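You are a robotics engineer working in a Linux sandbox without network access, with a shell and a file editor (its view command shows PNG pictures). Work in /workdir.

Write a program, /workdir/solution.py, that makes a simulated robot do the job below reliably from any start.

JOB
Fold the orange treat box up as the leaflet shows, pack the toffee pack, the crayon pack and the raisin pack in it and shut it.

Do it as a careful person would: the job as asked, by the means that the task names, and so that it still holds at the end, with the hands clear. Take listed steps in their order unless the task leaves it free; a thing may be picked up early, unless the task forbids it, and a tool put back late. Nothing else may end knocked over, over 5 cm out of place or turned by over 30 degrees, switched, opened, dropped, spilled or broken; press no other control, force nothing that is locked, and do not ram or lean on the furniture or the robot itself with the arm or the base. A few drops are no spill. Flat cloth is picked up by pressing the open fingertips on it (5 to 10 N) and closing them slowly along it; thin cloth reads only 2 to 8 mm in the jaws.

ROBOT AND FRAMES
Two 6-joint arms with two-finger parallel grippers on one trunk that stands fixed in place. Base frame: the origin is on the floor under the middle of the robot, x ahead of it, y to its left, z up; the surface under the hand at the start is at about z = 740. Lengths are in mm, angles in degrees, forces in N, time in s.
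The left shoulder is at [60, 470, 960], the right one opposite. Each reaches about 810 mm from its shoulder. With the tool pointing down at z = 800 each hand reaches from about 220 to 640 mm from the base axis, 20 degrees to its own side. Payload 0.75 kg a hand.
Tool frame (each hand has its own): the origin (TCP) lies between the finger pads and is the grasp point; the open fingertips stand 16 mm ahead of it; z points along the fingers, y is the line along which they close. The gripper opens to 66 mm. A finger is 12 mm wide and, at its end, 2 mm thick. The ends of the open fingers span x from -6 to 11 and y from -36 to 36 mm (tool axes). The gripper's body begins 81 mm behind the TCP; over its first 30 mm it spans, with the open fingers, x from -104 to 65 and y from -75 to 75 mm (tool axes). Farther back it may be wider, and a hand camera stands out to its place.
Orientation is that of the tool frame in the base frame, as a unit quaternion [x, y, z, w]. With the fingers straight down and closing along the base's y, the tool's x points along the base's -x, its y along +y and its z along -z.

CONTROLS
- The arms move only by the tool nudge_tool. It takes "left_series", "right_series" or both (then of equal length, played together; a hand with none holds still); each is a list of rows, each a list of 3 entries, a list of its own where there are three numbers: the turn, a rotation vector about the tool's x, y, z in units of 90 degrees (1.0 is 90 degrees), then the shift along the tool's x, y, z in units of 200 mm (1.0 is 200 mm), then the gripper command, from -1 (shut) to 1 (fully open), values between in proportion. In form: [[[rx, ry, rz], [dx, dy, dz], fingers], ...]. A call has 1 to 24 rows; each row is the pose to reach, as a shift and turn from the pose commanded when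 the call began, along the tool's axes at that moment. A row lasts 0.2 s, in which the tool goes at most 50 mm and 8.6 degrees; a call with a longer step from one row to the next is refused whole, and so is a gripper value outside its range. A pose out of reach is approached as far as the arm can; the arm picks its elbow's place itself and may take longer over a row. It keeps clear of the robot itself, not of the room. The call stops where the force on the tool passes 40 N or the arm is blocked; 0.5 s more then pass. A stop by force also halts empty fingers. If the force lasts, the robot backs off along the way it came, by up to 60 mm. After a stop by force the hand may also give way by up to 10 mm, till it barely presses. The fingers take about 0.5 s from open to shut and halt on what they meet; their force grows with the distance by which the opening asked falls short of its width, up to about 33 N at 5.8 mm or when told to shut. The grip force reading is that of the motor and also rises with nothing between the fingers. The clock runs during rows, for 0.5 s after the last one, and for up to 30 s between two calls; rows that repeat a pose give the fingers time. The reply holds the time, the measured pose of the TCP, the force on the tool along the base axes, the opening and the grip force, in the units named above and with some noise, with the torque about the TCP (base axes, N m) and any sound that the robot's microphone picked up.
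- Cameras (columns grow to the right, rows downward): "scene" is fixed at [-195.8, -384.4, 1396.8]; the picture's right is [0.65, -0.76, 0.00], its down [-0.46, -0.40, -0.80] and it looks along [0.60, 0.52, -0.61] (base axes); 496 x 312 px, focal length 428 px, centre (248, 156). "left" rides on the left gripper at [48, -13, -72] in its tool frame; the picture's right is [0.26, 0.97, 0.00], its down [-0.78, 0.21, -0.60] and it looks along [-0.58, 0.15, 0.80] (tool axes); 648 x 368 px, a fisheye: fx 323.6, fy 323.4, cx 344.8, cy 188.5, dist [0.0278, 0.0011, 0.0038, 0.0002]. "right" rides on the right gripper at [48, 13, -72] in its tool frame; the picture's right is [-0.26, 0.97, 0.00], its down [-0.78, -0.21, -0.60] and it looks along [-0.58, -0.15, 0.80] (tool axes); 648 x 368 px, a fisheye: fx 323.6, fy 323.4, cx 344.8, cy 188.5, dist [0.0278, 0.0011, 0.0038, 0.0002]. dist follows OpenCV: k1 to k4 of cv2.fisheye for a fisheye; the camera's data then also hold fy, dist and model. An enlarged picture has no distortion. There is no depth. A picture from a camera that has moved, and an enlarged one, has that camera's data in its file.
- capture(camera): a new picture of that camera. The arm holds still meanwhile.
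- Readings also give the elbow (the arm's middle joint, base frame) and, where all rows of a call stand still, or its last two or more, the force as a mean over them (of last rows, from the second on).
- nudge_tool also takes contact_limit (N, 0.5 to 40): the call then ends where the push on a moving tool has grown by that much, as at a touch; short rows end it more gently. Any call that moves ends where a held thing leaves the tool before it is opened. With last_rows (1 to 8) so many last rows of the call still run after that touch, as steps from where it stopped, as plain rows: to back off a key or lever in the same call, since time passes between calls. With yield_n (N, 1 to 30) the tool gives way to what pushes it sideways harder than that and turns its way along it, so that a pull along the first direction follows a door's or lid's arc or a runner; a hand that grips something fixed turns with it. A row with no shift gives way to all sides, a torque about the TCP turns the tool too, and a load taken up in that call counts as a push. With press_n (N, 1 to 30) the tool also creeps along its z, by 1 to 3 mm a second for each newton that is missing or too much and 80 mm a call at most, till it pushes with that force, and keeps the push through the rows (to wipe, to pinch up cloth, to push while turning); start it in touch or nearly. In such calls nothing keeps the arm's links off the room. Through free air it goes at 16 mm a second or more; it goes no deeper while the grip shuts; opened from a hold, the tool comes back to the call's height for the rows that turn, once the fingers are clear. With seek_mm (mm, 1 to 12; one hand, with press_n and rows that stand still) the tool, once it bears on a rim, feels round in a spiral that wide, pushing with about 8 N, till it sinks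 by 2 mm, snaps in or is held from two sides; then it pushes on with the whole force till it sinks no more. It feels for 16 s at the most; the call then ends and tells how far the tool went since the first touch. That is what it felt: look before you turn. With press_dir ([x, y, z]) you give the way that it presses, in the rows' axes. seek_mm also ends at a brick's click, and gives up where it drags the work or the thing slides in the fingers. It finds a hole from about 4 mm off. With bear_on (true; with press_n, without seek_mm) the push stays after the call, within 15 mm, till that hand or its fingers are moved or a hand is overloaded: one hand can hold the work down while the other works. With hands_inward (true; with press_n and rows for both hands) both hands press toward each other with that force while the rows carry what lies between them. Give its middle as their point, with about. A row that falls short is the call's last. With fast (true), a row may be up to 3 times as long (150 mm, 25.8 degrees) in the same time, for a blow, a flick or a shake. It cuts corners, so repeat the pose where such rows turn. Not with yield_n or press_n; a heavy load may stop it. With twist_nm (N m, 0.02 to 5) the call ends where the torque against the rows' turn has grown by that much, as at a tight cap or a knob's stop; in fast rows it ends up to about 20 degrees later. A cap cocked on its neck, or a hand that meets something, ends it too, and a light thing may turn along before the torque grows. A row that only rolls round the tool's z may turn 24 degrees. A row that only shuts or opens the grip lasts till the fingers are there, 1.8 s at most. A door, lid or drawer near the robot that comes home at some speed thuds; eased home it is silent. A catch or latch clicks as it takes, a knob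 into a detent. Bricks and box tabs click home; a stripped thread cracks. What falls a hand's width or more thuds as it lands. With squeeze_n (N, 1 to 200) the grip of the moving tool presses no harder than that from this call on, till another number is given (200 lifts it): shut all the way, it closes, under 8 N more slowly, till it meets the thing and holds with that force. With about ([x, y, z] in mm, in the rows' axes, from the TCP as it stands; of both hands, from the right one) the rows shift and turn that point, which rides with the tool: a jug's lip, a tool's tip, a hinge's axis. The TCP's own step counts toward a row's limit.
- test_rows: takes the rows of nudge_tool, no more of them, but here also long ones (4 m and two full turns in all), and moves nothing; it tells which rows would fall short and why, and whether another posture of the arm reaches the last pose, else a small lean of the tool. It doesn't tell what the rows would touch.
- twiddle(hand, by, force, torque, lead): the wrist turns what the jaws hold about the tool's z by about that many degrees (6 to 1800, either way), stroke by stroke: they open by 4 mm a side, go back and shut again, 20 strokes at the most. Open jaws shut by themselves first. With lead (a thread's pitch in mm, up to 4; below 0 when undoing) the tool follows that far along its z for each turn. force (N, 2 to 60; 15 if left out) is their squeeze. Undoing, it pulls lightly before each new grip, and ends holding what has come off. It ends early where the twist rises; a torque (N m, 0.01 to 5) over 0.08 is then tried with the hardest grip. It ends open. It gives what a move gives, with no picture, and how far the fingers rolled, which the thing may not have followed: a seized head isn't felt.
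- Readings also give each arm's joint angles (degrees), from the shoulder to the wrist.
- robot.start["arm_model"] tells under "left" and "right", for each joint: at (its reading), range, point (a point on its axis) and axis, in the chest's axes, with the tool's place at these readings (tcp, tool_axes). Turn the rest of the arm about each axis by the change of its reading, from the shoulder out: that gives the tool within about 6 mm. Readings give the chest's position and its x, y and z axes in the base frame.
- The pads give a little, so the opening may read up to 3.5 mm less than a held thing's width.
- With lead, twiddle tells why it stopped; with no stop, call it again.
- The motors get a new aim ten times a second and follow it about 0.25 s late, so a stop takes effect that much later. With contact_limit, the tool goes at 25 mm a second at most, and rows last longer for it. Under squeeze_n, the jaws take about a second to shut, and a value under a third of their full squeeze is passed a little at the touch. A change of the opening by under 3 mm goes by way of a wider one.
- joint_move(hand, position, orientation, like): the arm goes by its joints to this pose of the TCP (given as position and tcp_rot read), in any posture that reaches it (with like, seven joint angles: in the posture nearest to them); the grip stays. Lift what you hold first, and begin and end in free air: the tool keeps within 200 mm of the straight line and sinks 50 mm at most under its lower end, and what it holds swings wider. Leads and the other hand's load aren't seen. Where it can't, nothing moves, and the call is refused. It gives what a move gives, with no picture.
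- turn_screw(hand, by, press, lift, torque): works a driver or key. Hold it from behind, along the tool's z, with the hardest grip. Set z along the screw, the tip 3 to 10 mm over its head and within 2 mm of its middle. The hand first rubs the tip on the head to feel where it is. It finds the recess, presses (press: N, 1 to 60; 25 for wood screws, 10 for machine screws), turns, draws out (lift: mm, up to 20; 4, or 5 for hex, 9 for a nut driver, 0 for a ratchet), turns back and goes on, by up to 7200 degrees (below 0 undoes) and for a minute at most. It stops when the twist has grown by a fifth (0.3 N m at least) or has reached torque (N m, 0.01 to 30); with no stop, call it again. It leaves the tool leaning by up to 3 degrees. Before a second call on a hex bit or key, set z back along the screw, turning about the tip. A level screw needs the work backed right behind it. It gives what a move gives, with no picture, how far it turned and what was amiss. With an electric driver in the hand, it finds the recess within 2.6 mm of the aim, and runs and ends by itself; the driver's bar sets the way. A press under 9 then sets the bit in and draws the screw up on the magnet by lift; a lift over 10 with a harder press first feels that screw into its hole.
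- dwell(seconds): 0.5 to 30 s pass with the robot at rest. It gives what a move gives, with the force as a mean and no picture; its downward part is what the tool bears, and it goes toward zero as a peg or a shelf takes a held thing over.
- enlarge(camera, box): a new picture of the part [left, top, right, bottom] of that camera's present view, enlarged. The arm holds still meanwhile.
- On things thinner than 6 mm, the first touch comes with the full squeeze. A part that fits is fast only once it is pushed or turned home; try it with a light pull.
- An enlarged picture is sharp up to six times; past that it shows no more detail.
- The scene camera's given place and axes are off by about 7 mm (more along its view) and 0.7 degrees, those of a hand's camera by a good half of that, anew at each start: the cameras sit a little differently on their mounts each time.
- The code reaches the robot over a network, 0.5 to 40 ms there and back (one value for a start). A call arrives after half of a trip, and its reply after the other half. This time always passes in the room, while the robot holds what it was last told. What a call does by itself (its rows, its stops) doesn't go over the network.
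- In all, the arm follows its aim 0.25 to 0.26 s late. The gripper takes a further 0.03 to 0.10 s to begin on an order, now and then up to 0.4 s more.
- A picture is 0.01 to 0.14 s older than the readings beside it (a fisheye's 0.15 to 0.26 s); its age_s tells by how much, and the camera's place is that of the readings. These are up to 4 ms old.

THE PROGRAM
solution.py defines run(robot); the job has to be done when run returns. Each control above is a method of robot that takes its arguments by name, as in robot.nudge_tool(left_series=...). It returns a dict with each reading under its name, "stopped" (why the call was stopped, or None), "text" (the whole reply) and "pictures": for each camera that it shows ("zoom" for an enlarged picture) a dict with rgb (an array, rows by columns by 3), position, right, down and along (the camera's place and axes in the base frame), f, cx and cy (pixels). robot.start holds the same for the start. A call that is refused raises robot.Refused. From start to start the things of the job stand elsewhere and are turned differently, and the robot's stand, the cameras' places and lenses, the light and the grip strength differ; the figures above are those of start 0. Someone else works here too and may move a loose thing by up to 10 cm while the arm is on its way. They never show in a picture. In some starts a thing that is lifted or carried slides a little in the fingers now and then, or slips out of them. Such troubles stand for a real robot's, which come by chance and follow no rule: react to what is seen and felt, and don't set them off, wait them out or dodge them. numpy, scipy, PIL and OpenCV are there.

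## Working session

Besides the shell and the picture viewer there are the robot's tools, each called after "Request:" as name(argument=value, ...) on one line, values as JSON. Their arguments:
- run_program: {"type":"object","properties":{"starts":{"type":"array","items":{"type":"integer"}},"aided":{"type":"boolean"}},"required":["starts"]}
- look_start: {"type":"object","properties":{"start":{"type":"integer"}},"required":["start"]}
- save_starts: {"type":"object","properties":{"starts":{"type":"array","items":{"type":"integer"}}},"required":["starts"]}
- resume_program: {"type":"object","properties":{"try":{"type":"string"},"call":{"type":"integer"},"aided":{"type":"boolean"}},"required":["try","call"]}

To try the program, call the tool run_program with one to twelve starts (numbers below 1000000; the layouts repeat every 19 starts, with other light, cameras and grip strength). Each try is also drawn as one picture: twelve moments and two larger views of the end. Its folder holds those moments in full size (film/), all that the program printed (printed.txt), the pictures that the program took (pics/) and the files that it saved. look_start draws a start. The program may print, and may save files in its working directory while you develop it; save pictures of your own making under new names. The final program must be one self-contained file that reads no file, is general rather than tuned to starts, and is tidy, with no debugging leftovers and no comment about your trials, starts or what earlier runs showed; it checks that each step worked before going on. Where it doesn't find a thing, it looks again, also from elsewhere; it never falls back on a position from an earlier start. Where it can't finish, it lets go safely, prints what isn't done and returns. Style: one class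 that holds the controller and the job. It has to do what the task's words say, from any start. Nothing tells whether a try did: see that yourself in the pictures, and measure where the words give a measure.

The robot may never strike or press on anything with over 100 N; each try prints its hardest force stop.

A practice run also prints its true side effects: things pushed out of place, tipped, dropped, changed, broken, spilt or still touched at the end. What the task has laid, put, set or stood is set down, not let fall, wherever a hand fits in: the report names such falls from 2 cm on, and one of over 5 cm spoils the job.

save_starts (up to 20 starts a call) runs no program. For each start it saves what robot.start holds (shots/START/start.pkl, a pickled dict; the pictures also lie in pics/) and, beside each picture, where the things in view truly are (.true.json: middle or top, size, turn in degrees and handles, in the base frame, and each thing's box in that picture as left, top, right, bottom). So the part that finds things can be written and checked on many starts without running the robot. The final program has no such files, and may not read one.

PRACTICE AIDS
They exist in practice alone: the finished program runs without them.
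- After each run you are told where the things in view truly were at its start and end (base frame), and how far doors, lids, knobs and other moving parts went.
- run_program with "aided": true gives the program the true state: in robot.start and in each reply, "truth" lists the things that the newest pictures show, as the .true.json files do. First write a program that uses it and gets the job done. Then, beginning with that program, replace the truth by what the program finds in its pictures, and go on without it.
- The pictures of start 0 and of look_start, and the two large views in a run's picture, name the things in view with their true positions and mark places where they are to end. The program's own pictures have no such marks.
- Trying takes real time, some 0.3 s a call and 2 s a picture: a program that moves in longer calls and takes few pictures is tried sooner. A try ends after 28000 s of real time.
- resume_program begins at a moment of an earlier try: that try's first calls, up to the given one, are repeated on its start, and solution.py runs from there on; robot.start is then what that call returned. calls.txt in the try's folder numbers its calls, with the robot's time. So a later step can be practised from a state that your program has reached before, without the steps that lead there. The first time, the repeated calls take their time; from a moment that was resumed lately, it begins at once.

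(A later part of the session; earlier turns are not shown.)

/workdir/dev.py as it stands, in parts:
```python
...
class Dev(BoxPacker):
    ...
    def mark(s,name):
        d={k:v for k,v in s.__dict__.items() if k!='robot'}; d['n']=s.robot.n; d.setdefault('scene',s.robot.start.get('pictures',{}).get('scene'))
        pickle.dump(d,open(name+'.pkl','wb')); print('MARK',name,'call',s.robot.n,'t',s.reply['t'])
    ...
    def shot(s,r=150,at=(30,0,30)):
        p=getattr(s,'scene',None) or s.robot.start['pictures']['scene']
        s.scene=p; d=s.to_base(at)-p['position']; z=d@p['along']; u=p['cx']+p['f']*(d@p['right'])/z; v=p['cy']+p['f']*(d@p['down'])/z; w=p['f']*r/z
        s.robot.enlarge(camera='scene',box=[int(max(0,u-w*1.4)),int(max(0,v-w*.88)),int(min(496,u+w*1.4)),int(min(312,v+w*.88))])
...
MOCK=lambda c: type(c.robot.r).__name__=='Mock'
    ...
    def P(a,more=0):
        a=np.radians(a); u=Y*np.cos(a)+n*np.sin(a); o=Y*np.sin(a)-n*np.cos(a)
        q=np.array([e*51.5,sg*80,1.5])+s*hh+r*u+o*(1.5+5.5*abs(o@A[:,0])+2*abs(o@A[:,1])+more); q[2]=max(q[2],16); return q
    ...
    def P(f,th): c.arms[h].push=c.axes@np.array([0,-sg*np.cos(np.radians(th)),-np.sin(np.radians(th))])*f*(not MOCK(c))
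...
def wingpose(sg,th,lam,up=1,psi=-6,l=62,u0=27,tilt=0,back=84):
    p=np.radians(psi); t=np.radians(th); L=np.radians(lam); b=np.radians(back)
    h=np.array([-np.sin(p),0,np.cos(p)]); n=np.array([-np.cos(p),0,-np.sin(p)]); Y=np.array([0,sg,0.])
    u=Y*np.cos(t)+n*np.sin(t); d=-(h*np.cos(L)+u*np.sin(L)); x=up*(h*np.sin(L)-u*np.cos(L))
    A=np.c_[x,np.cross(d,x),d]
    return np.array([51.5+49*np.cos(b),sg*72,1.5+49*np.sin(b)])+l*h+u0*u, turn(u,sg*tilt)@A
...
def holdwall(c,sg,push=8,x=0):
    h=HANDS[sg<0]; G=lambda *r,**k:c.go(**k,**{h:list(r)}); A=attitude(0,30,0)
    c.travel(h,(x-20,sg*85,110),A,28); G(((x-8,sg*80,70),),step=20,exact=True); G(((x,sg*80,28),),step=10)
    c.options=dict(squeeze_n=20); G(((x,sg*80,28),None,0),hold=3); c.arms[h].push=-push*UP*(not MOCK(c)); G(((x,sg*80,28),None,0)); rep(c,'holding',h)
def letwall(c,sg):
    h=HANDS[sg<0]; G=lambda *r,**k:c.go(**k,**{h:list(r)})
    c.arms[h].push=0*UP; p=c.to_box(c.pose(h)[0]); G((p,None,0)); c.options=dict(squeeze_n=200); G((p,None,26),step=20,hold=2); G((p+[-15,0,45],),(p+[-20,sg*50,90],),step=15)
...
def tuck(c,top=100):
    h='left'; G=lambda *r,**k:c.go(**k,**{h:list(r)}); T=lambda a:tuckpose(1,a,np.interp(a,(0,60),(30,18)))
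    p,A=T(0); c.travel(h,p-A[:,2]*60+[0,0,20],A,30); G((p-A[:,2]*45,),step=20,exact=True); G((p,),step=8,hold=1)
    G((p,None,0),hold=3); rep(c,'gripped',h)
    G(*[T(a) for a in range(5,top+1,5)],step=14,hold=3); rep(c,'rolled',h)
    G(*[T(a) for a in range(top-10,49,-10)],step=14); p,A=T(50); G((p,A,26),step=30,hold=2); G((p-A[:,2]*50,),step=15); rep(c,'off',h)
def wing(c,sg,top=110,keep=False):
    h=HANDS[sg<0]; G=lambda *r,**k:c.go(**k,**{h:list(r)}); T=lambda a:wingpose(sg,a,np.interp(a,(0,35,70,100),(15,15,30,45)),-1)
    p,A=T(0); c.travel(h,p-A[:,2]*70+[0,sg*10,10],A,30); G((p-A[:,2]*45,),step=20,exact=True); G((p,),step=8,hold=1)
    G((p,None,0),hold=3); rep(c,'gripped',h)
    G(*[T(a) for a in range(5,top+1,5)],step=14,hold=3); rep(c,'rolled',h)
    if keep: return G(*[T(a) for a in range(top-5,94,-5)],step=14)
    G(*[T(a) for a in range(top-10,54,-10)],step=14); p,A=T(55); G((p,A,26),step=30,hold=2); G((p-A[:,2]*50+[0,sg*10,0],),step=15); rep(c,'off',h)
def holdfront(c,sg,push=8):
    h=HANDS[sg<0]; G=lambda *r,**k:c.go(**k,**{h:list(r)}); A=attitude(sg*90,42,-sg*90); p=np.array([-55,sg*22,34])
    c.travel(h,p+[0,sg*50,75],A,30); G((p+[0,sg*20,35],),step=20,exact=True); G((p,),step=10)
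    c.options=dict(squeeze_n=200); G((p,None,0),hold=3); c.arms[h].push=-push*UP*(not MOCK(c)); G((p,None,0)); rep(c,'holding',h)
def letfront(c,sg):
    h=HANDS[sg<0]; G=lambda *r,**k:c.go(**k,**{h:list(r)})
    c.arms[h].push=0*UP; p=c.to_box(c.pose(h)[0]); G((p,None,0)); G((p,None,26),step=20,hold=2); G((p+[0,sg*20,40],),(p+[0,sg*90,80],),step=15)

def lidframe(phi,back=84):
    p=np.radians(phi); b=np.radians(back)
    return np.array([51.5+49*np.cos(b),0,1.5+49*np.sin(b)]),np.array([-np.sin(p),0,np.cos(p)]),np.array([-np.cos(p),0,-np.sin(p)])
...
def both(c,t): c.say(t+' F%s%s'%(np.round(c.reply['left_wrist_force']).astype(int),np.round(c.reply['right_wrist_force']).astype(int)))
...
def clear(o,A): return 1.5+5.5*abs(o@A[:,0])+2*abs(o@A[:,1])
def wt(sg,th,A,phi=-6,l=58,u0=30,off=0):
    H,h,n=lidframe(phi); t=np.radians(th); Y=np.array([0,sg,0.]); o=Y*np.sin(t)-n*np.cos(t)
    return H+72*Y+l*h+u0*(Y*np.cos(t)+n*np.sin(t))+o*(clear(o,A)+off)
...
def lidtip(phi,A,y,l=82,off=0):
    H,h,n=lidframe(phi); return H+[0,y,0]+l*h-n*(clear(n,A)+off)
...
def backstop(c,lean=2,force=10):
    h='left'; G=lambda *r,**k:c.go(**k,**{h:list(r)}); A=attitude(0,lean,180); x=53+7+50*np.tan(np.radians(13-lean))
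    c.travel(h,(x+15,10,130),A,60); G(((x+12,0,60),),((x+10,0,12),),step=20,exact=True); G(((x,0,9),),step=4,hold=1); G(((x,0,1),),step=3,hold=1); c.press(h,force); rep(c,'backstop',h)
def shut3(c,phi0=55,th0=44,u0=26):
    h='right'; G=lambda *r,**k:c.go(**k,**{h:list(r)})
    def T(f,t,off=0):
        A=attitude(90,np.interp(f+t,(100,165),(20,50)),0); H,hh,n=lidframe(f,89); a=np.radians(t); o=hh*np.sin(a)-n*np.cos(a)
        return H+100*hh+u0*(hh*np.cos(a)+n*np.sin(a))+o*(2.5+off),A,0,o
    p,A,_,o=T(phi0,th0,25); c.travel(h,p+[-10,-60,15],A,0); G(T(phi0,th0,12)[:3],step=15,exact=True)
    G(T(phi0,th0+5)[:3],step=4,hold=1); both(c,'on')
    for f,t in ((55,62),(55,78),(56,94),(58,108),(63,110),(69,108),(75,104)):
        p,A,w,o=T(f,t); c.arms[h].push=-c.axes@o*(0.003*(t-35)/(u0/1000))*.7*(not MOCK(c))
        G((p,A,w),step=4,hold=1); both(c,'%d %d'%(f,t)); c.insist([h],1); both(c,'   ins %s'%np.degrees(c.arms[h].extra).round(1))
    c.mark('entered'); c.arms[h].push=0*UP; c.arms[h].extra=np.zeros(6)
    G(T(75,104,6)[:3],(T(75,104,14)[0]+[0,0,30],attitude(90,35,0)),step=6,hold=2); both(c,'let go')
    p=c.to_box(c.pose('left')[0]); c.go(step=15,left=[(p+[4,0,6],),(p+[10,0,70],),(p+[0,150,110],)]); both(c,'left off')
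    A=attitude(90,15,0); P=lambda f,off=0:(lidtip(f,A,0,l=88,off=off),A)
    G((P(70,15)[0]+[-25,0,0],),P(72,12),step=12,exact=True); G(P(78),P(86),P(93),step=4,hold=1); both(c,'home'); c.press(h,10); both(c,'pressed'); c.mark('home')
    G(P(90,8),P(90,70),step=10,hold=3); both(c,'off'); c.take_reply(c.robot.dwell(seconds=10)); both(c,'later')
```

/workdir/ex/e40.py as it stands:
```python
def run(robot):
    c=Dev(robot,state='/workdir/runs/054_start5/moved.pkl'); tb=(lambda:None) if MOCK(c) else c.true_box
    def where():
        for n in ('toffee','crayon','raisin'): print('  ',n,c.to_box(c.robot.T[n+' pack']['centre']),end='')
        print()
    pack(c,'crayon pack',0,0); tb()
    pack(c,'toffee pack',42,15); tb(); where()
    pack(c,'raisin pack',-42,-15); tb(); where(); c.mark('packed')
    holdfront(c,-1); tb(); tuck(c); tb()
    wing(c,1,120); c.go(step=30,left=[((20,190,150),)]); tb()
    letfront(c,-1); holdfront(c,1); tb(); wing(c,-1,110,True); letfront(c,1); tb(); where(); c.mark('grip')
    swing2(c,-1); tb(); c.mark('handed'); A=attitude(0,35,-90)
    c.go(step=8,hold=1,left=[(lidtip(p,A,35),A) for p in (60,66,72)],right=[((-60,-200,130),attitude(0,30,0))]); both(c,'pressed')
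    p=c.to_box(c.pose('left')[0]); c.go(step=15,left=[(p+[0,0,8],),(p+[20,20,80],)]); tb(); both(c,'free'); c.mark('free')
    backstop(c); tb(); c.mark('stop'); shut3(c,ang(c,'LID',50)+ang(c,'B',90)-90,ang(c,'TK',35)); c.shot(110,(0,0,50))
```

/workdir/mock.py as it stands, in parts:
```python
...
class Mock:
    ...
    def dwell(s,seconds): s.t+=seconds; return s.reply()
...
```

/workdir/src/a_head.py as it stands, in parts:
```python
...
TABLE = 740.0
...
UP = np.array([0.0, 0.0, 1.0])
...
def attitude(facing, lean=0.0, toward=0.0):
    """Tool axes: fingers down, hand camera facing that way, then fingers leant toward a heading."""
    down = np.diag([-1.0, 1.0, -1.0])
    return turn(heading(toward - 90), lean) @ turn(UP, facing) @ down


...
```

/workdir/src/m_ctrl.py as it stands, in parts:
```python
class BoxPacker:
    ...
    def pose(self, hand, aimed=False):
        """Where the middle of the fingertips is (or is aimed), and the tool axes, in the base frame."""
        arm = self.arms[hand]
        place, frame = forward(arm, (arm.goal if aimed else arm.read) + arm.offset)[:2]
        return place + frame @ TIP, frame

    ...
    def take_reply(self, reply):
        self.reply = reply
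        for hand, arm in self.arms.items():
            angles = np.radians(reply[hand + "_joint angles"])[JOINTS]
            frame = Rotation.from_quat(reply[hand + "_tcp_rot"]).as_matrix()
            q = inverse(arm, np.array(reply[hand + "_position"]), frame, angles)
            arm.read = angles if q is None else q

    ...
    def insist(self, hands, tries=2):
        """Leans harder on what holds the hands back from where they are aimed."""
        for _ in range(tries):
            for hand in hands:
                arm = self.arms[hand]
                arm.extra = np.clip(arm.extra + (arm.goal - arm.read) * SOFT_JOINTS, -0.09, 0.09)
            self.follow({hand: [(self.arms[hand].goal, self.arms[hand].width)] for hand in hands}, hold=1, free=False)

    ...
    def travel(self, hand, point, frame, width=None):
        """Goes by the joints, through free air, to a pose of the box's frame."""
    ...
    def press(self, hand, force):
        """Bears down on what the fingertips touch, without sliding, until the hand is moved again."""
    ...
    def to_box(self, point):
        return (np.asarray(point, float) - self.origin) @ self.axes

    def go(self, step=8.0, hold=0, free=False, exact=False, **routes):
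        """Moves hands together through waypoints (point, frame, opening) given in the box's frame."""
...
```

```bash
cd /workdir; python3 - <<'E'
s=open('dev.py').read()
s=s.replace("np.interp(f+t,(100,165),(20,50))","np.interp(f+t,(100,165),(36,50))")
s=s.replace("""    for f,t in ((55,62),(55,78),(56,94),(58,108),(63,110),(69,108),(75,104)):""","""    for f,t in ((54,55),(55,68),(55,80),(56,94),(58,108),(63,110),(69,108),(76,104)):""")
s=s.replace("""(u0/1000))*.7*(not MOCK(c))
        G((p,A,w),step=4,hold=1); both(c,'%d %d'%(f,t)); c.insist([h],1); both(c,'   ins %s'%np.degrees(c.arms[h].extra).round(1))""","""(u0/1000))*1.0*(not MOCK(c))
        G((p,A,w),step=4,hold=1); both(c,'%d %d'%(f,t))""")
open('dev.py','w').write(s)
E
./b ex/e40.py; python3 mock.py 5 2>&1 | grep -v '^[0-9]' | tail -12
```

```text
   ROOM call 94 table 36 platform 7 bucket 103
MARK down call 286 t 174.0
   ROOM call 98 table 52 platform 9 bucket 395
MARK handed call 290 t 183.4
MARK free call 292 t 187.8
MARK stop call 297 t 196.1
MARK entered call 308 t 212.4
   ROOM call 117 table 60 platform 10 bucket 280
MARK home call 313 t 225.1
mock ok t=238 calls=122 pics=1
left [ 22.   2.  27. -55.  26. -79.] [ 66.  66. 130. 132.  95. 108.]
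right [ 37.   8.  57. -84.  25. -50.] [ 82.  56. 122.  84.  78. 151.]
```

Request:
resume_program(try="054_start5", call=192, aided=true)

```text
start 5: the program crashed; ended at 601 s after 143 calls; force stops 0; side effects: treat box lid is still touched; picture: runs/065_start5/film.png
truly, at the start (base frame, mm): orange treat box middle [399.0, 89.0, 741.0], turned -88.0 degrees; toffee pack middle [337.0, -168.0, 749.0], turned -99.0 degrees; orange treat box inside top [403.0, 89.0, 743.0], turned -88.0 degrees; crayon pack middle [540.0, -110.0, 748.0], turned -93.0 degrees; raisin pack middle [519.0, -186.0, 749.0], turned -90.0 degrees; orange treat box back wall middle [475.0, 91.0, 741.0], turned to -0.0 degrees (shut 90.0, open 0.0); orange treat box front wall middle [323.0, 86.0, 741.0], turned to 0.0 degrees (shut 90.0, open 0.0); orange treat box left outer wall middle [395.0, 197.0, 741.0], turned to -0.0 degrees (shut 90.0, open 0.0); orange treat box left back ear middle [470.0, 193.0, 741.0], turned to 0.0 degrees (shut 90.0, open 0.0); orange treat box left front ear middle [321.0, 188.0, 741.0], turned to -0.0 degrees (shut 90.0, open 0.0); orange treat box left wall top middle [394.0, 224.0, 741.0], turned to -0.0 degrees (shut 90.0, open 0.0); orange treat box right outer wall middle [403.0, -19.0, 741.0], turned to -0.0 degrees (shut 90.0, open 0.0); orange treat box left inner wall middle [393.0, 251.0, 741.0], turned to 0.0 degrees (shut 90.0, open 0.0); orange treat box right back ear middle [477.0, -11.0, 741.0], turned to 0.0 degrees (shut 90.0, open 0.0); orange treat box right front ear middle [328.0, -16.0, 741.0], turned to -0.0 degrees (shut 90.0, open 0.0); orange treat box lid middle [549.0, 94.0, 741.0], turned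 to -0.0 degrees (shut 90.0, open 0.0)
truly, at the end (base frame, mm): orange treat box middle [287.0, 16.0, 741.0], turned -66.0 degrees; toffee pack middle [280.0, 53.0, 752.0], turned -65.0 degrees; orange treat box inside top [290.0, 18.0, 743.0], turned -66.0 degrees; crayon pack middle [298.0, 19.0, 751.0], turned -72.0 degrees; raisin pack middle [310.0, -28.0, 752.0], turned -67.0 degrees; orange treat box back wall middle [335.0, 37.0, 766.0], turned to 87.1 degrees (shut 90.0, open 0.0); orange treat box tuck flap middle [267.0, 7.0, 878.0], turned to 43.4 degrees (shut 90.0, open 0.0); orange treat box lid middle [311.0, 27.0, 832.0], turned to 36.4 degrees (shut 90.0, open 0.0); orange treat box front wall middle [239.0, -5.0, 766.0], turned to 88.4 degrees (shut 90.0, open 0.0); orange treat box right lid wing middle [328.0, -48.0, 824.0], turned to 79.9 degrees (shut 90.0, open 0.0); orange treat box right wall top middle [319.0, -57.0, 791.0], turned to 89.8 degrees (shut 90.0, open 0.0); orange treat box left back ear middle [282.0, 102.0, 766.0], turned to 89.4 degrees (shut 90.0, open 0.0); orange treat box right front ear middle [292.0, -69.0, 765.0], turned to 89.4 degrees (shut 90.0, open 0.0); orange treat box right back ear middle [347.0, -45.0, 766.0], turned to 89.4 degrees (shut 90.0, open 0.0); orange treat box right inner wall middle [318.0, -54.0, 767.0], turned to 89.4 degrees (shut 90.0, open 0.0); orange treat box left lid wing middle [267.0, 88.0, 823.0], turned to 83.0 degrees (shut 90.0, open 0.0)
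truly, parts that move: orange treat box back wall turns from 90 (shut) to 0 (open) degrees: -0 at the start, -0 to 87.1 on the way, 87.1 at the end; orange treat box front wall turns from 90 (shut) to 0 (open) degrees: 0 at the start, 0 to 146.3 on the way, 88.4 at the end; orange treat box left outer wall turns from 90 (shut) to 0 (open) degrees: -0 at the start, -4.1 to 90.6 on the way, 89.4 at the end; orange treat box left back ear turns from 90 (shut) to 0 (open) degrees: 0 at the start, -37.7 to 161.8 on the way, 89.4 at the end; orange treat box left front ear turns from 90 (shut) to 0 (open) degrees: -0 at the start, -37 to 157.5 on the way, 89.4 at the end; orange treat box left wall top turns from 90 (shut) to 0 (open) degrees: -0 at the start, -0 to 90.6 on the way, 80.1 at the end; orange treat box right outer wall turns from 90 (shut) to 0 (open) degrees: -0 at the start, -0.2 to 90.5 on the way, 89.4 at the end; orange treat box left inner wall turns from 90 (shut) to 0 (open) degrees: 0 at the start, 0 to 109.1 on the way, 99 at the end
  40.6 162. ] e[ 0.3 -1.   2.8] R[ -81.1 -175.9  136.3] e[ 0.1 -0.5  6.3] box[0. 0. 1.] 0 t0 B=87 LID=37 TK=32 rfe=89 lbe=89 lo=90 lt=80 li=99 rt=87 lw=84 rw=80 F~89
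MARK free call 320 t 576.5
327 backstop F[ 0 -3 14] w59.8 L[71.3  0.7  1.4] e[ 0.7  0.7 -1.7] box[-8.  1.  1.] -3 t0 B=87 LID=37 lbe=89 rbe=89 lo=89 lt=80 li=99 ro=89 rt=87 ri=92 lw=84
MARK stop call 327 t 586.5
331 on F[ 0 -2 15][0 1 2] L[78.8  4.5  1.3] e[ 0.7  0.9 -1.7] R[-27.7  -2.1 143.2] e[ 0.3 -2.1 -0.5] box[0. 0. 1.] -0 t0 B=87 LID=38 TK=36 lbe=89 rbe=89 lo=90 lt=80 li=99 ri=92 lw=84 rw=80
332 54 55 F[-1 -1 15][0 1 1] L[79.   4.6  1.3] e[ 0.9  1.  -1.8] R[-53.   -5.3  98.3] e[ 0.9 -5.3 -4.9] box[-1. -1.  1.] -0 t0 F=88 B=87 LID=36 TK=43 lbe=89 rbe=89 lo=89 li=99 rt=90 lw=83 rw=80
333 55 68 F[-1  0 16][0 0 2] L[79.   4.6  1.3] e[ 0.9  1.  -1.8] R[-47.3  -8.2  90.8] e[ 5.4 -8.2 -5. ] box[-1. -1.  1.] -0 t0 F=88 B=87 LID=36 TK=43 rfe=89 lbe=89 rbe=89 li=99 rt=90 lw=83 rw=80
334 55 80 F[-2 -1 15][0 1 2] L[79.   4.6  1.3] e[ 0.9  1.  -1.8] R[-40.1 -13.4  87.9] e[  9.6 -13.4  -3.4] box[-1. -1.  1.] -0 t0 F=88 B=87 LID=36 TK=43 rfe=89 lbe=89 rbe=89 li=99 rt=90 lw=83 rw=80
   ! 335 right hand out of reach, approached as far as the arm can: row 2 (row 2: the arm would meet the robot's body; short by 3.0 mm and 1.0 degrees)
Traceback (most recent call last):
  File "solution.py", line 885, in run
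    backstop(c); tb(); c.mark('stop'); shut3(c,ang(c,'LID',50)+ang(c,'B',90)-90,ang(c,'TK',35)); c.shot(110,(0,0,50))
                                       ~~~~~^^^^^^^^^^^^^^^^^^^^^^^^^^^^^^^^^^^^^^^^^^^^^^^^^^^
  File "solution.py", line 864, in shut3
    G((p,A,w),step=4,hold=1); both(c,'%d %d'%(f,t))
    ~^^^^^^^^^^^^^^^^^^^^^^^
  File "solution.py", line 856, in <lambda>
    h='right'; G=lambda *r,**k:c.go(**k,**{h:list(r)})
                               ~~~~^^^^^^^^^^^^^^^^^^^
  File "solution.py", line 376, in go
    self.follow(paths, hold=max(hold, int(exact)), free=free or exact)
    ~~~~~~~~~~~^^^^^^^^^^^^^^^^^^^^^^^^^^^^^^^^^^^^^^^^^^^^^^^^^^^^^^^
  File "solution.py", line 287, in follow
    self.send(tracks)
    ~~~~~~~~~^^^^^^^^
  File "solution.py", line 268, in send
    raise GiveUp("a move was cut short: " + stopped)
<run_path>.GiveUp: a move was cut short: out of reach
```

```bash
cd /workdir; cut -c1-215 runs/065_start5/printed.txt | sed 's/ [lr][fb]e=89//g; s/ [lr]o=[89][09]//g; s/ lt=80//; s/ li=99//' | head -52
```

```text
200 gripped F[ 4  4 -2] w34.6 R[ 177.3 -139.6    8.7] e[-0.7 -0.6 -0.3] box[0. 0. 1.] 0 t0 B=84 rt=87 ri=92 LID~84
207 set F[-2 -4  0] w29.4 R[ 6.5  1.8 14.4] e[2.5 1.8 2.4] box[0. 0. 1.] 0 t0 F=84 B=84 rt=87 ri=92
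209 off F[-1 -1 -3] w35.2 R[-19.6   0.4 105.8] e[0.4 0.4 0.8] box[0. 0. 1.] 0 t0 F=84 B=84 rt=87 ri=92
crayon pack [ 7. -3. 11.] -88.0 0
216 gripped F[0 0 0] w36.2 R[ -27.6 -199.4    8.3] e[-2.6 -2.4 -0.7] box[0. 0. 1.] 0 t0 rt=87 ri=92 B~84 F~84 LID~84
223 set F[-2 -5  1] w35.2 R[ 5.6 42.1 16.6] e[ 1.6  0.1 -0.1] box[0. 0. 1.] 0 t0 F=84 B=84 rt=87 ri=92
225 off F[-2 -6  0] w41.3 R[-18.   14.6 105.5] e[2.  0.6 0.5] box[0. 0. 1.] 0 t0 F=84 B=84 rt=87
toffee pack [ 9. 41. 12.] -88.0 0
   toffee [ 9. 41. 12.]   crayon [ 8. -8. 11.]   raisin [ 157. -215.    9.]
233 gripped F[0 0 2] w36.2 R[ 155.9 -215.1    8.4] e[-1.1 -0.1 -0.6] box[0. 0. 1.] 0 t0 B~84 F~84 LID~84
240 set F[-3  2 15] w32.6 R[  4.6 -38.2  26.3] e[0.6 3.8 9.9] box[2. 1. 1.] 1 t0 F=84 B=84 rt=87 ri=92
242 off F[ 2  5 -1] w38.7 R[-20.4 -14.  107.5] e[-0.4  0.   2.5] box[3. 3. 1.] 1 t0 F=84 B=84 rt=87 ri=92
raisin pack [  6. -45.  12.] -90.0 0
   toffee [ 8.7 37.9 12. ]   crayon [12.  -0.2 11. ]   raisin [  2.2 -48.   12. ]
MARK packed call 242 t 435.5
250 holding F[ 3  6 14] w2.6 R[-54.7 -22.9  34.6] e[ 0.3 -0.9  0.6] box[-2.  0.  1.] 0 t0 F=87 B=84 rt=87 ri=92
257 gripped F[ 4 -2  0] w1.9 L[ 69.3  51.7 169.9] e[-0.1 -0.3 -1.7] box[-0. -1.  2.] 0 t0 F=87 B=84 rt=87 ri=92
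258 rolled F[-3  5  2] w1.9 L[ 44.5  50.8 148.3] e[-0.6 -1.2  0.2] box[-0. -1.  1.] 0 t0 F=87 B=83 TK=98 rt=87 ri=92
261 off F[ 4 -2 -2] w25.9 L[ 39.4  97.3 178.4] e[-0.5 -1.6  0.6] box[-0. -1.  1.] 0 t0 F=87 B=83 TK=49 rt=87 ri=92 LID~84
269 gripped F[1 1 9] w1.9 L[ 62.7  98.8 112.2] e[-0.4 -0.2  0.3] box[-1.  0.  1.] 0 t0 F=87 TK=49 rt=87 ri=92 B~84
271 rolled F[-4  6  2] w1.9 L[ 38.6  57.7 114.4] e[-1.3 -0.8  0.1] box[-0. -1.  1.] 0 t0 F=87 LID=5 TK=35 rt=87 ri=92 lw=120 B~83
274 off F[ 3 -4  0] w25.9 L[ 30.7 108.  163.3] e[ 1.1 -0.9  1.9] box[-2.  0.  2.] 1 t0 F=88 B=85 TK=38 rt=87 ri=92 lw=60 LID~84
286 holding F[ 2 -6 15] w2.6 L[-55.3  21.1  35.7] e[-0.3 -0.9  1.7] box[-2.  1.  1.] 0 t0 F=88 B=85 rt=87 ri=92 LID~84
294 gripped F[4 4 0] w1.9 R[ 62.8 -99.9 110.3] e[-0.3 -0.9 -1.6] box[0. 1. 2.] 0 t0 F=88 TK=38 rt=87 B~85
296 rolled F[-3 -4 -2] w1.9 R[ 32.7 -60.5 112. ] e[-5.1  2.3 -2.5] box[0. 1. 2.] 0 t0 F=88 LID=5 TK=38 rt=87 rw=110 B~83
   toffee [ 9.6 36.8 13. ]   crayon [11.  -0.2 12. ]   raisin [  2.1 -49.   13. ]
MARK grip call 300 t 542.4
306 in F[-4  4  1][-2 -5  8] L[ 36.   70.8 114.2] e[ 1.   0.1 -0.7] R[ 33.2 -70.5 113.5] e[-3.1 -0.9 -1.2] box[2. 3. 3.] -5 t2 LID=3 TK=39 rt=87 ri=92 lw=96 rw=91 B~81
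307 insisted F[ 4 -1 -3][-2 -4  8] L[ 36.5  69.3 114.2] e[ 1.4 -1.4 -0.7] R[ 33.3 -70.5 113.5] e[-3.  -0.9 -1.2] box[2. 3. 3.] -5 t2 LID=3 TK=39 rt=87 ri=92 lw=99 rw=91 B~81
308 phi 10 F[ 2  0 -2][-1  0 11] L[ 19.4  69.7 108.7] e[ 1.3 -1.1  2.4] R[ 14.9 -70.5 106.3] e[-4.5 -0.9 -0.3] box[3. 3. 2.] -6 t1 LID=12 TK=39 rt=87 ri=92 lw=99 rw=90 B~86
309 phi 25 F[2 1 3][0 2 8] L[ 5.4 69.5 93.7] e[ 0.6 -1.4 -0.8] R[ -0.7 -70.5  91.7] e[-6.7 -0.9 -3.4] box[3. 3. 3.] -6 t1 LID=29 rt=87 ri=92 lw=99 rw=90 B~86 F~88
310 phi 40 F[1 0 0][-2  2  7] L[-4.3 69.8 79.3] e[ 0.5 -0.9 -0.2] R[ -9.8 -72.2  75.9] e[-6.  -2.6 -4.5] box[3. 2. 5.] -5 t3 rt=87 ri=92 lw=96 rw=89 B~86 F~88 LID~131
311 phi 56 F[ 2 -1  1][-2  2  8] L[-10.4  70.1  61.2] e[ 0.1 -0.5 -0.3] R[-13.8 -73.2  57.6] e[-4.  -3.6 -5. ] box[2. 1. 6.] -4 t3 rt=87 ri=92 lw=94 rw=90 B~86 F~88 LID~1
MARK down call 311 t 559.3
316 on lid F[0 0 2][0 1 5] L[-8.3 34.4 99.5] e[ 0.5 -0.6 -0.4] R[-13.9 -73.9  56.1] e[-4.1 -4.3 -6.5] box[-1. -3.  3.] -2 t1 F=88 LID=60 TK=14 rt=87 ri=92 lw=87 rw=92 B~87
317 open F[1 0 2][ 0  4 -4] L[-8.6 34.5 99.1] e[ 0.3 -0.5 -0.7] R[ -8.4 -72.9  66.3] e[ 1.5 -1.8  3.8] box[-14.  -2.   1.] 7 t0 LID=50 TK=32 rt=87 ri=92 lw=87 rw=87 B~87 F~88
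318 off F[1 0 1][ 1  5 -2] L[-9.4 34.8 97.8] e[-0.6 -0.2 -2. ] R[ -49.2 -131.1  117.7] e[ 0.7 -0.   5.2] box[-21.   0.   1.] 5 t0 B=87 LID=48 TK=32 rt=87 lw=86 rw=86 F~88
MARK handed call 318 t 571.7
319 pressed F[2 0 1][1 4 0] L[-18.2  36.2  79.3] e[ 1.9  1.2 -0.4] R[ -59.8 -199.6  136.5] e[0.2 0.4 6.5] box[-46.  -7.   1.] 20 t0 F=88 B=87 LID=37 TK=32 lw=84 rw=80
320 free F[-1  1 -2][ 1  3 -1] L[ 68.6  40.6 162. ] e[ 0.3 -1.   2.8] R[ -81.1 -175.9  136.3] e[ 0.1 -0.5  6.3] box[0. 0. 1.] 0 t0 B=87 LID=37 TK=32 rt=87 lw=84 rw=80 F~89
MARK free call 320 t 576.5
327 backstop F[ 0 -3 14] w59.8 L[71.3  0.7  1.4] e[ 0.7  0.7 -1.7] box[-8.  1.  1.] -3 t0 B=87 LID=37 rt=87 ri=92 lw=84
MARK stop call 327 t 586.5
331 on F[ 0 -2 15][0 1 2] L[78.8  4.5  1.3] e[ 0.7  0.9 -1.7] R[-27.7  -2.1 143.2] e[ 0.3 -2.1 -0.5] box[0. 0. 1.] -0 t0 B=87 LID=38 TK=36 ri=92 lw=84 rw=80
332 54 55 F[-1 -1 15][0 1 1] L[79.   4.6  1.3] e[ 0.9  1.  -1.8] R[-53.   -5.3  98.3] e[ 0.9 -5.3 -4.9] box[-1. -1.  1.] -0 t0 F=88 B=87 LID=36 TK=43 rt=90 lw=83 rw=80
333 55 68 F[-1  0 16][0 0 2] L[79.   4.6  1.3] e[ 0.9  1.  -1.8] R[-47.3  -8.2  90.8] e[ 5.4 -8.2 -5. ] box[-1. -1.  1.] -0 t0 F=88 B=87 LID=36 TK=43 rt=90 lw=83 rw=80
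334 55 80 F[-2 -1 15][0 1 2] L[79.   4.6  1.3] e[ 0.9  1.  -1.8] R[-40.1 -13.4  87.9] e[  9.6 -13.4  -3.4] box[-1. -1.  1.] -0 t0 F=88 B=87 LID=36 TK=43 rt=90 lw=83 rw=80
   ! 335 right hand out of reach, approached as far as the arm can: row 2 (row 2: the arm would meet the robot's body; short by 3.0 mm and 1.0 degrees)
Traceback (most recent call last):
```

```bash
cd /workdir
cat >> dev.py <<'E'
def tk(f,t,A,y=0,off=0,u0=24,back=88):
    H,hh,n=lidframe(f,back); a=np.radians(t); o=hh*np.sin(a)-n*np.cos(a)
    return H+[0,y,0]+100*hh+u0*(hh*np.cos(a)+n*np.sin(a))+o*(clear(o,A)+off),A,0
def swing3(c,end=56):
    sg=1; h,o='left','right'; B=attitude(0,50,90)
    c.travel(o,wt(-1,60,B,off=12)+[0,-50,25],B,0); c.go(step=15,exact=True,right=[(wt(-1,60,B,off=12),)])
    c.options=dict(squeeze_n=14); c.arms[h].push=-4*UP*(not MOCK(c))
    def GO(L,**k): c.go(left=[wingpose(1,95,np.interp(p,(-6,56),(42,10)),-1,psi=p) for t,p in L],right=[(wt(-1,t,B,p,l=62,u0=28),) for t,p in L],**k)
    c.arms[o].push=c.axes@[0,1.5,0]*(not MOCK(c))
    GO([(t,-6) for t in (60,75,90,100)],step=8,hold=1); both(c,'in'); c.insist([o],1); both(c,'insisted')
    for lo,hi in ((0,25),(30,end)):
        GO([(100,p) for p in list(range(lo,hi,4))+[hi]],step=8,hold=1); both(c,'phi %d'%hi)
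    c.arms[o].extra=np.zeros(6); c.arms[h].push=0*UP; c.arms[o].push=0*UP; c.mark('down')
    p=wt(-1,100,B,end,l=62,u0=28); A=attitude(90,42,90)
    c.go(step=15,exact=True,right=[(p+[0,-25,8],),(p+[0,-35,70],),tk(end,15,A,-25,15)]); c.go(step=5,hold=1,right=[tk(end,22,A,-25)]); both(c,'on tuck')
    p,W=wingpose(1,92,10,-1,psi=end); c.options=dict(squeeze_n=200); c.go(step=20,hold=2,left=[(p,W,12)]); both(c,'open')
    c.go(step=10,hold=1,left=[(p+[-40,0,3],),(p+[-42,45,6],),(p+[-30,100,60],attitude(0,30,0))],right=[tk(end,t,A,-25) for t in (25,30,35,40,45)]); both(c,'off')
    c.go(step=10,hold=1,left=[((40,180,140),attitude(0,5,0),60)],right=[tk(end,45,attitude(90,18,45),-25),tk(end,45,attitude(90,36,0),-25)]); both(c,'turned')
def shut4(c,y=-15):
    h='right'; G=lambda *r,**k:c.go(**k,**{h:list(r)})
    T=lambda f,t,off=0:tk(f,t,attitude(90,np.interp(f+t,(100,165),(36,50)),0),y,off,back=90)
    for f,t in ((55,55),(55,68),(55,80),(56,94),(58,108),(63,110),(69,108),(77,106)):
        a=np.radians(f+t); c.arms[h].push=-c.axes@[np.cos(a),0,np.sin(a)]*(0.003*(t-35)/.024)*(not MOCK(c))
        G(T(f,t),step=4,hold=1); both(c,'%d %d'%(f,t))
    c.mark('entered'); c.arms[h].push=0*UP
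    G(T(75,104,6),(T(75,104,14)[0]+[0,0,30],attitude(90,35,0)),step=6,hold=2); both(c,'let go')
    p=c.to_box(c.pose('left')[0]); c.go(step=15,left=[(p+[4,0,6],),(p+[10,0,70],),(p+[0,150,110],)]); both(c,'left off')
    A=attitude(90,15,0); P=lambda f,off=0:(lidtip(f,A,0,l=85,off=off),A)
    G((P(70,15)[0]+[-25,0,0],),P(72,12),step=12,exact=True); G(P(78),P(86),P(93),step=4,hold=1); both(c,'home'); c.press(h,10); both(c,'pressed'); c.mark('home')
    G(P(90,8),P(90,70),step=10,hold=3); both(c,'off'); c.take_reply(c.robot.dwell(seconds=10)); both(c,'later')
E
cat > ex/e41.py <<'E'
def run(robot):
    c=Dev(robot,state='/workdir/runs/065_start5/packed.pkl'); tb=(lambda:None) if MOCK(c) else c.true_box
    c.go(step=30,right=[((-20,-190,130),)]); holdfront(c,1); tb(); wing(c,-1,120); c.go(step=30,right=[((-20,-190,150),)]); letfront(c,1); c.go(step=30,left=[((-20,190,150),)]); tb()
    holdfront(c,-1); tb(); tuck(c); tb()
    wing(c,1,110,True); letfront(c,-1); tb(); c.mark('grip')
    swing3(c); tb(); c.mark('handed')
    backstop(c); tb(); c.mark('stop'); shut4(c); c.shot(110,(0,0,50))
E
./b ex/e41.py; python3 mock.py 5 2>&1 | grep -v '^[0-9]' | tail -22
```

```text
   GAP call 15 [131 129 127 125 123 119 114 112 109 105 102  97  91  69  61  52  43  34  26  19  18  19  17   9]
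   GAP call 16 [9 9 9]
MARK grip call 292 t 89.6
   ROOM call 56 table 36 platform 7 bucket 183
MARK down call 298 t 102.0
   ROOM call 60 table 51 platform 8 bucket 155
MARK handed call 303 t 116.9
MARK stop call 308 t 125.0
MARK entered call 316 t 134.8
MARK home call 321 t 147.7
mock ok t=161 calls=80 pics=1
left [ 22.   3.  29. -96.  26. -79.] [ 84.  66. 130. 133.  94. 158.]
right [ 27.   7.  51. -62.  26. -84.] [ 80.  53. 119.  89.  85. 103.]
```

Request:
resume_program(try="065_start5", call=242, aided=true)

```text
start 5: the program crashed; ended at 547 s after 63 calls; force stops 0; side effects: treat box right dust is still touched; treat box left dust is still touched; treat box flap is still touched; crayon pack was let fall 3 cm into its place; picture: runs/066_start5/film.png
truly, at the start (base frame, mm): orange treat box middle [399.0, 89.0, 741.0], turned -88.0 degrees; toffee pack middle [337.0, -168.0, 749.0], turned -99.0 degrees; orange treat box inside top [403.0, 89.0, 743.0], turned -88.0 degrees; crayon pack middle [540.0, -110.0, 748.0], turned -93.0 degrees; raisin pack middle [519.0, -186.0, 749.0], turned -90.0 degrees; orange treat box back wall middle [475.0, 91.0, 741.0], turned to -0.0 degrees (shut 90.0, open 0.0); orange treat box front wall middle [323.0, 86.0, 741.0], turned to 0.0 degrees (shut 90.0, open 0.0); orange treat box left outer wall middle [395.0, 197.0, 741.0], turned to -0.0 degrees (shut 90.0, open 0.0); orange treat box left back ear middle [470.0, 193.0, 741.0], turned to 0.0 degrees (shut 90.0, open 0.0); orange treat box left front ear middle [321.0, 188.0, 741.0], turned to -0.0 degrees (shut 90.0, open 0.0); orange treat box left wall top middle [394.0, 224.0, 741.0], turned to -0.0 degrees (shut 90.0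, open 0.0); orange treat box right outer wall middle [403.0, -19.0, 741.0], turned to -0.0 degrees (shut 90.0, open 0.0); orange treat box left inner wall middle [393.0, 251.0, 741.0], turned to 0.0 degrees (shut 90.0, open 0.0); orange treat box right back ear middle [477.0, -11.0, 741.0], turned to 0.0 degrees (shut 90.0, open 0.0); orange treat box right front ear middle [328.0, -16.0, 741.0], turned to -0.0 degrees (shut 90.0, open 0.0); orange treat box lid middle [549.0, 94.0, 741.0], turned to -0.0 degrees (shut 90.0, open 0.0)
truly, at the end (base frame, mm): orange treat box middle [364.0, 28.0, 744.0], turned -85.0 degrees; toffee pack middle [366.0, 71.0, 753.0], turned -86.0 degrees; orange treat box inside top [368.0, 29.0, 745.0], turned -85.0 degrees; crayon pack middle [538.0, -112.0, 748.0], turned -97.0 degrees; raisin pack middle [371.0, -19.0, 756.0], turned -85.0 degrees; orange treat box right lid wing middle [374.0, -40.0, 812.0], turned to 94.1 degrees (shut 90.0, open 0.0); orange treat box right wall top middle [371.0, -50.0, 795.0], turned to 86.8 degrees (shut 90.0, open 0.0); orange treat box left lid wing middle [361.0, 101.0, 808.0], turned to 92.7 degrees (shut 90.0, open 0.0); orange treat box left wall top middle [357.0, 110.0, 791.0], turned to 80.0 degrees (shut 90.0, open 0.0); orange treat box right inner wall middle [371.0, -47.0, 772.0], turned to 92.3 degrees (shut 90.0, open 0.0); orange treat box right outer wall middle [372.0, -54.0, 771.0], turned to 89.4 degrees (shut 90.0, open 0.0); orange treat box right front ear middle [341.0, -54.0, 770.0], turned to 89.4 degrees (shut 90.0, open 0.0); orange treat box left front ear middle [326.0, 106.0, 765.0], turned to 89.4 degrees (shut 90.0, open 0.0); orange treat box left inner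 wall middle [357.0, 105.0, 768.0], turned to 99.0 degrees (shut 90.0, open 0.0); orange treat box left outer wall middle [356.0, 112.0, 766.0], turned to 89.5 degrees (shut 90.0, open 0.0); orange treat box right back ear middle [402.0, -48.0, 771.0], turned to 89.4 degrees (shut 90.0, open 0.0)
truly, parts that move: orange treat box back wall turns from 90 (shut) to 0 (open) degrees: -0 at the start, -0 to 84 on the way, 83.4 at the end; orange treat box front wall turns from 90 (shut) to 0 (open) degrees: 0 at the start, 0 to 90.1 on the way, 87.9 at the end; orange treat box left outer wall turns from 90 (shut) to 0 (open) degrees: -0 at the start, -0 to 89.5 on the way, 89.5 at the end; orange treat box left back ear turns from 90 (shut) to 0 (open) degrees: 0 at the start, 0 to 89.4 on the way, 89.4 at the end; orange treat box left front ear turns from 90 (shut) to 0 (open) degrees: -0 at the start, -0 to 89.4 on the way, 89.4 at the end; orange treat box left wall top turns from 90 (shut) to 0 (open) degrees: -0 at the start, -0 to 80 on the way, 80 at the end; orange treat box right outer wall turns from 90 (shut) to 0 (open) degrees: -0 at the start, -0 to 89.4 on the way, 89.4 at the end; orange treat box left inner wall turns from 90 (shut) to 0 (open) degrees: 0 at the start, 0 to 99 on the way, 99 at the end
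.9  1.2] box[-0. -2.  2.] 1 t0 F=89 B=84 TK=49 lfe=89 rfe=89 rbe=89 ro=89 rt=87 ri=92 rw=60 LID~84
290 gripped F[-3  4  0] w1.9 L[ 63.3  99.  111.3] e[ 0.2 -0.  -0.6] box[ 1. -1.  2.] -1 t0 F=89 TK=49 rfe=89 lbe=89 rbe=89 lt=80 ro=89 rt=87 ri=92 B~84
292 rolled F[-3  5  0] w1.9 L[ 35.   59.  114.4] e[-2.9 -3.8 -0.1] box[ 3. -2.  3.] -1 t1 F=89 LID=6 TK=44 rfe=89 lbe=89 rbe=89 lt=80 ro=89 rt=87 ri=92 lw=111 B~84
MARK grip call 296 t 532.2
302 in F[-4  6  9][-2 -4  2] L[ 34.   70.9 113. ] e[-2.4  1.3 -1.7] R[ 33.  -67.2 117.4] e[-2.   3.6  2.6] box[ 1. -0.  4.] 3 t3 LID=5 TK=44 lbe=89 rbe=89 lt=80 li=99 ro=89 rt=87 ri=92 lw=95 rw=98 B~81
303 insisted F[-2  5  8][-4 -3  2] L[ 34.2  70.8 112.9] e[-2.2  1.2 -1.8] R[ 34.1 -68.7 115.2] e[-0.9  2.1  0.4] box[ 1. -1.  4.] 3 t3 LID=6 TK=44 lbe=89 rbe=89 lt=80 li=99 ro=89 rt=87 ri=92 lw=95 rw=96 B~81
304 phi 25 F[-1 -1  8][1 0 2] L[ 2.5 71.2 94. ] e[-3.5  1.5 -1. ] R[  4.  -70.7  95. ] e[-0.9  0.1  0.5] box[ 2. -1.  3.] 3 t1 LID=28 rfe=89 rbe=89 lo=90 lt=80 li=99 ro=89 rt=87 ri=92 lw=93 rw=93 B~86 F~88
   ! 305 left hand out of reach, approached as far as the arm can: row 8 (row 8: the arm would meet the robot's body; short by 7.0 mm and 2.0 degrees)
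Traceback (most recent call last):
  File "solution.py", line 906, in run
    swing3(c); tb(); c.mark('handed')
    ~~~~~~^^^
  File "solution.py", line 882, in swing3
    GO([(100,p) for p in list(range(lo,hi,4))+[hi]],step=8,hold=1); both(c,'phi %d'%hi)
    ~~^^^^^^^^^^^^^^^^^^^^^^^^^^^^^^^^^^^^^^^^^^^^^^^^^^^^^^^^^^^^
  File "solution.py", line 878, in GO
    def GO(L,**k): c.go(left=[wingpose(1,95,np.interp(p,(-6,56),(42,10)),-1,psi=p) for t,p in L],right=[(wt(-1,t,B,p,l=62,u0=28),) for t,p in L],**k)
                   ~~~~^^^^^^^^^^^^^^^^^^^^^^^^^^^^^^^^^^^^^^^^^^^^^^^^^^^^^^^^^^^^^^^^^^^^^^^^^^^^^^^^^^^^^^^^^^^^^^^^^^^^^^^^^^^^^^^^^^^^^^^^^^^^^^
  File "solution.py", line 376, in go
    self.follow(paths, hold=max(hold, int(exact)), free=free or exact)
    ~~~~~~~~~~~^^^^^^^^^^^^^^^^^^^^^^^^^^^^^^^^^^^^^^^^^^^^^^^^^^^^^^^
  File "solution.py", line 287, in follow
    self.send(tracks)
    ~~~~~~~~~^^^^^^^^
  File "solution.py", line 268, in send
    raise GiveUp("a move was cut short: " + stopped)
<run_path>.GiveUp: a move was cut short: out of reach
```

```bash
cd /workdir
python3 - <<'E'
s=open('ex/e41.py').read()
s=s.replace("    c.go(step=30,right=[((-20,-190,130),)]); holdfront(c,1)","""    c.go(step=30,right=[((-20,-190,130),)])
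    holdwall(c,1,0); c.origin=np.array([385,30,TABLE]); c.axes=np.eye(3); c.go(step=8,hold=1,left=[((0,80,28),attitude(0,30,0))]); letwall(c,1); tb()
    holdfront(c,1)""")
open('ex/e41.py','w').write(s)
E
./b ex/e41.py; python3 mock.py 5 2>&1 | grep -v '^[0-9]' | tail -22
```

```text
   GAP call 25 [131 129 127 125 123 119 114 111 108 105 102  97  91  68  61  52  43  34  26  19  18  18  17   9]
   GAP call 26 [9 9 9]
MARK grip call 301 t 100.9
MARK down call 307 t 113.3
MARK handed call 312 t 128.2
Traceback (most recent call last):
  File "/workdir/mock.py", line 50, in <module>
    G['run'](m)
    ~~~~~~~~^^^
  File "/workdir/solution.py", line 909, in run
    backstop(c); tb(); c.mark('stop'); shut4(c); c.shot(110,(0,0,50))
    ~~~~~~~~^^^
  File "/workdir/solution.py", line 854, in backstop
    c.travel(h,(x+15,10,130),A,60); G(((x+12,0,60),),((x+10,0,12),),step=20,exact=True); G(((x,0,9),),step=4,hold=1); G(((x,0,1),),step=3,hold=1); c.press(h,force); rep(c,'backstop',h)
    ~~~~~~~~^^^^^^^^^^^^^^^^^^^^^^
  File "/workdir/solution.py", line 347, in travel
    raise GiveUp("the %s hand cannot reach %s" % (hand, np.round(self.to_base(point))))
<run_path>.GiveUp: the left hand cannot reach [470.  40. 870.]
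```

Request:
resume_program(try="065_start5", call=242, aided=true)

```text
start 5: the program crashed; ended at 611 s after 105 calls; force stops 0; side effects: treat box lid is still touched; picture: runs/067_start5/film.png
truly, at the start (base frame, mm): orange treat box middle [399.0, 89.0, 741.0], turned -88.0 degrees; toffee pack middle [337.0, -168.0, 749.0], turned -99.0 degrees; orange treat box inside top [403.0, 89.0, 743.0], turned -88.0 degrees; crayon pack middle [540.0, -110.0, 748.0], turned -93.0 degrees; raisin pack middle [519.0, -186.0, 749.0], turned -90.0 degrees; orange treat box back wall middle [475.0, 91.0, 741.0], turned to -0.0 degrees (shut 90.0, open 0.0); orange treat box front wall middle [323.0, 86.0, 741.0], turned to 0.0 degrees (shut 90.0, open 0.0); orange treat box left outer wall middle [395.0, 197.0, 741.0], turned to -0.0 degrees (shut 90.0, open 0.0); orange treat box left back ear middle [470.0, 193.0, 741.0], turned to 0.0 degrees (shut 90.0, open 0.0); orange treat box left front ear middle [321.0, 188.0, 741.0], turned to -0.0 degrees (shut 90.0, open 0.0); orange treat box left wall top middle [394.0, 224.0, 741.0], turned to -0.0 degrees (shut 90.0, open 0.0); orange treat box right outer wall middle [403.0, -19.0, 741.0], turned to -0.0 degrees (shut 90.0, open 0.0); orange treat box left inner wall middle [393.0, 251.0, 741.0], turned to 0.0 degrees (shut 90.0, open 0.0); orange treat box right back ear middle [477.0, -11.0, 741.0], turned to 0.0 degrees (shut 90.0, open 0.0); orange treat box right front ear middle [328.0, -16.0, 741.0], turned to -0.0 degrees (shut 90.0, open 0.0); orange treat box lid middle [549.0, 94.0, 741.0], turned to -0.0 degrees (shut 90.0, open 0.0)
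truly, at the end (base frame, mm): orange treat box middle [343.0, 119.0, 741.0], turned -63.0 degrees; toffee pack middle [337.0, 157.0, 752.0], turned -66.0 degrees; orange treat box inside top [347.0, 121.0, 743.0], turned -63.0 degrees; crayon pack middle [538.0, -112.0, 748.0], turned -97.0 degrees; raisin pack middle [370.0, 69.0, 752.0], turned -64.0 degrees; orange treat box front wall middle [296.0, 95.0, 766.0], turned to 87.3 degrees (shut 90.0, open 0.0); orange treat box right back ear middle [406.0, 61.0, 765.0], turned to 89.4 degrees (shut 90.0, open 0.0); orange treat box back wall middle [389.0, 143.0, 766.0], turned to 89.0 degrees (shut 90.0, open 0.0); orange treat box right front ear middle [352.0, 34.0, 766.0], turned to 89.4 degrees (shut 90.0, open 0.0); orange treat box right inner wall middle [378.0, 51.0, 767.0], turned to 92.5 degrees (shut 90.0, open 0.0); orange treat box right wall top middle [379.0, 48.0, 791.0], turned to 86.7 degrees (shut 90.0, open 0.0); orange treat box right outer wall middle [381.0, 45.0, 766.0], turned to 89.4 degrees (shut 90.0, open 0.0); orange treat box right lid wing middle [385.0, 57.0, 823.0], turned to 80.9 degrees (shut 90.0, open 0.0); orange treat box tuck flap middle [323.0, 109.0, 883.0], turned to 25.7 degrees (shut 90.0, open 0.0); orange treat box lid middle [364.0, 130.0, 832.0], turned to 35.5 degrees (shut 90.0, open 0.0); orange treat box left front ear middle [280.0, 177.0, 766.0], turned to 89.4 degrees (shut 90.0, open 0.0)
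truly, parts that move: orange treat box back wall turns from 90 (shut) to 0 (open) degrees: -0 at the start, -0 to 89.2 on the way, 89 at the end; orange treat box front wall turns from 90 (shut) to 0 (open) degrees: 0 at the start, 0 to 89.8 on the way, 87.3 at the end; orange treat box left outer wall turns from 90 (shut) to 0 (open) degrees: -0 at the start, -0 to 89.5 on the way, 89.4 at the end; orange treat box left back ear turns from 90 (shut) to 0 (open) degrees: 0 at the start, 0 to 0 on the way, 0 at the end; orange treat box left front ear turns from 90 (shut) to 0 (open) degrees: -0 at the start, -0 to 89.4 on the way, 89.4 at the end; orange treat box left wall top turns from 90 (shut) to 0 (open) degrees: -0 at the start, -0 to 80.9 on the way, 80.9 at the end; orange treat box right outer wall turns from 90 (shut) to 0 (open) degrees: -0 at the start, -0 to 89.4 on the way, 89.4 at the end; orange treat box left inner wall turns from 90 (shut) to 0 (open) degrees: 0 at the start, 0 to 99.9 on the way, 98.1 at the end
 -11. ] box[ 6. 50.  1.] -8 t0 F=87 B=89 LID=32 TK=15 rfe=89 rbe=89 li=98 ro=89 rt=87 ri=92 rw=79
342 56 94 F[ 4 -5 13][-9  0  3] L[78.3  6.3  1.4] e[ 0.7  0.7 -0.2] R[-12.8 -37.3  79.6] e[ 32.3 -22.3  -7. ] box[-7. 43.  1.] 10 t0 F=87 B=89 LID=34 TK=15 rfe=89 rbe=89 li=98 ro=89 rt=87 ri=92 rw=90
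343 58 108 F[ 9 -2 15][-18  -3   2] L[83.4 11.7  1. ] e[ 5.7  6.1 -0.5] R[  2.1 -38.2  81.4] e[ 43.5 -23.2   0.6] box[-18.  33.   2.] 30 t1 F=87 B=89 LID=34 TK=18 rfe=89 rbe=89 ro=89 rt=87 ri=92 lw=80 rw=102
344 63 110 F[10  0 14][-17  -4   4] L[86.7 15.2  1.3] e[ 9.1  9.5 -0.2] R[  6.3 -37.8  82.3] e[ 49.4 -22.8   9.9] box[-17.  34.   3.] 31 t2 F=87 B=89 LID=34 TK=23 rfe=89 rbe=89 ro=89 rt=87 ri=92 lw=80 rw=101
345 69 108 F[ 8 -1 14][-13  -5   7] L[86.9 15.3  1.3] e[ 9.2  9.7 -0.3] R[  7.8 -36.4  78.2] e[ 53.6 -21.4  15.7] box[-12.  35.   1.] 30 t0 F=87 B=89 LID=35 TK=26 rfe=89 rbe=89 ro=89 rt=87 ri=92 lw=80 rw=100
346 77 106 F[ 8  1 14][-12  -7   6] L[86.9 15.1  1.3] e[ 9.2  9.5 -0.3] R[ 10.3 -31.5  70.8] e[ 57.9 -16.5  21.9] box[-8. 38.  1.] 26 t0 F=87 B=89 LID=37 TK=34 rfe=89 rbe=89 ro=89 rt=87 ri=92 lw=81 rw=100
MARK entered call 346 t 609.6
   ! 347 right hand out of reach, approached as far as the arm can: row 2 (row 2: the arm would meet the robot's body; short by 5.0 mm and 0.0 degrees)
Traceback (most recent call last):
  File "solution.py", line 909, in run
    backstop(c); tb(); c.mark('stop'); shut4(c); c.shot(110,(0,0,50))
                                       ~~~~~^^^
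  File "solution.py", line 896, in shut4
    G(T(75,104,6),(T(75,104,14)[0]+[0,0,30],attitude(90,35,0)),step=6,hold=2); both(c,'let go')
    ~^^^^^^^^^^^^^^^^^^^^^^^^^^^^^^^^^^^^^^^^^^^^^^^^^^^^^^^^^^^^^^^^^^^^^^^^
  File "solution.py", line 890, in <lambda>
    h='right'; G=lambda *r,**k:c.go(**k,**{h:list(r)})
                               ~~~~^^^^^^^^^^^^^^^^^^^
  File "solution.py", line 376, in go
    self.follow(paths, hold=max(hold, int(exact)), free=free or exact)
    ~~~~~~~~~~~^^^^^^^^^^^^^^^^^^^^^^^^^^^^^^^^^^^^^^^^^^^^^^^^^^^^^^^
  File "solution.py", line 287, in follow
    self.send(tracks)
    ~~~~~~~~~^^^^^^^^
  File "solution.py", line 268, in send
    raise GiveUp("a move was cut short: " + stopped)
<run_path>.GiveUp: a move was cut short: out of reach
```

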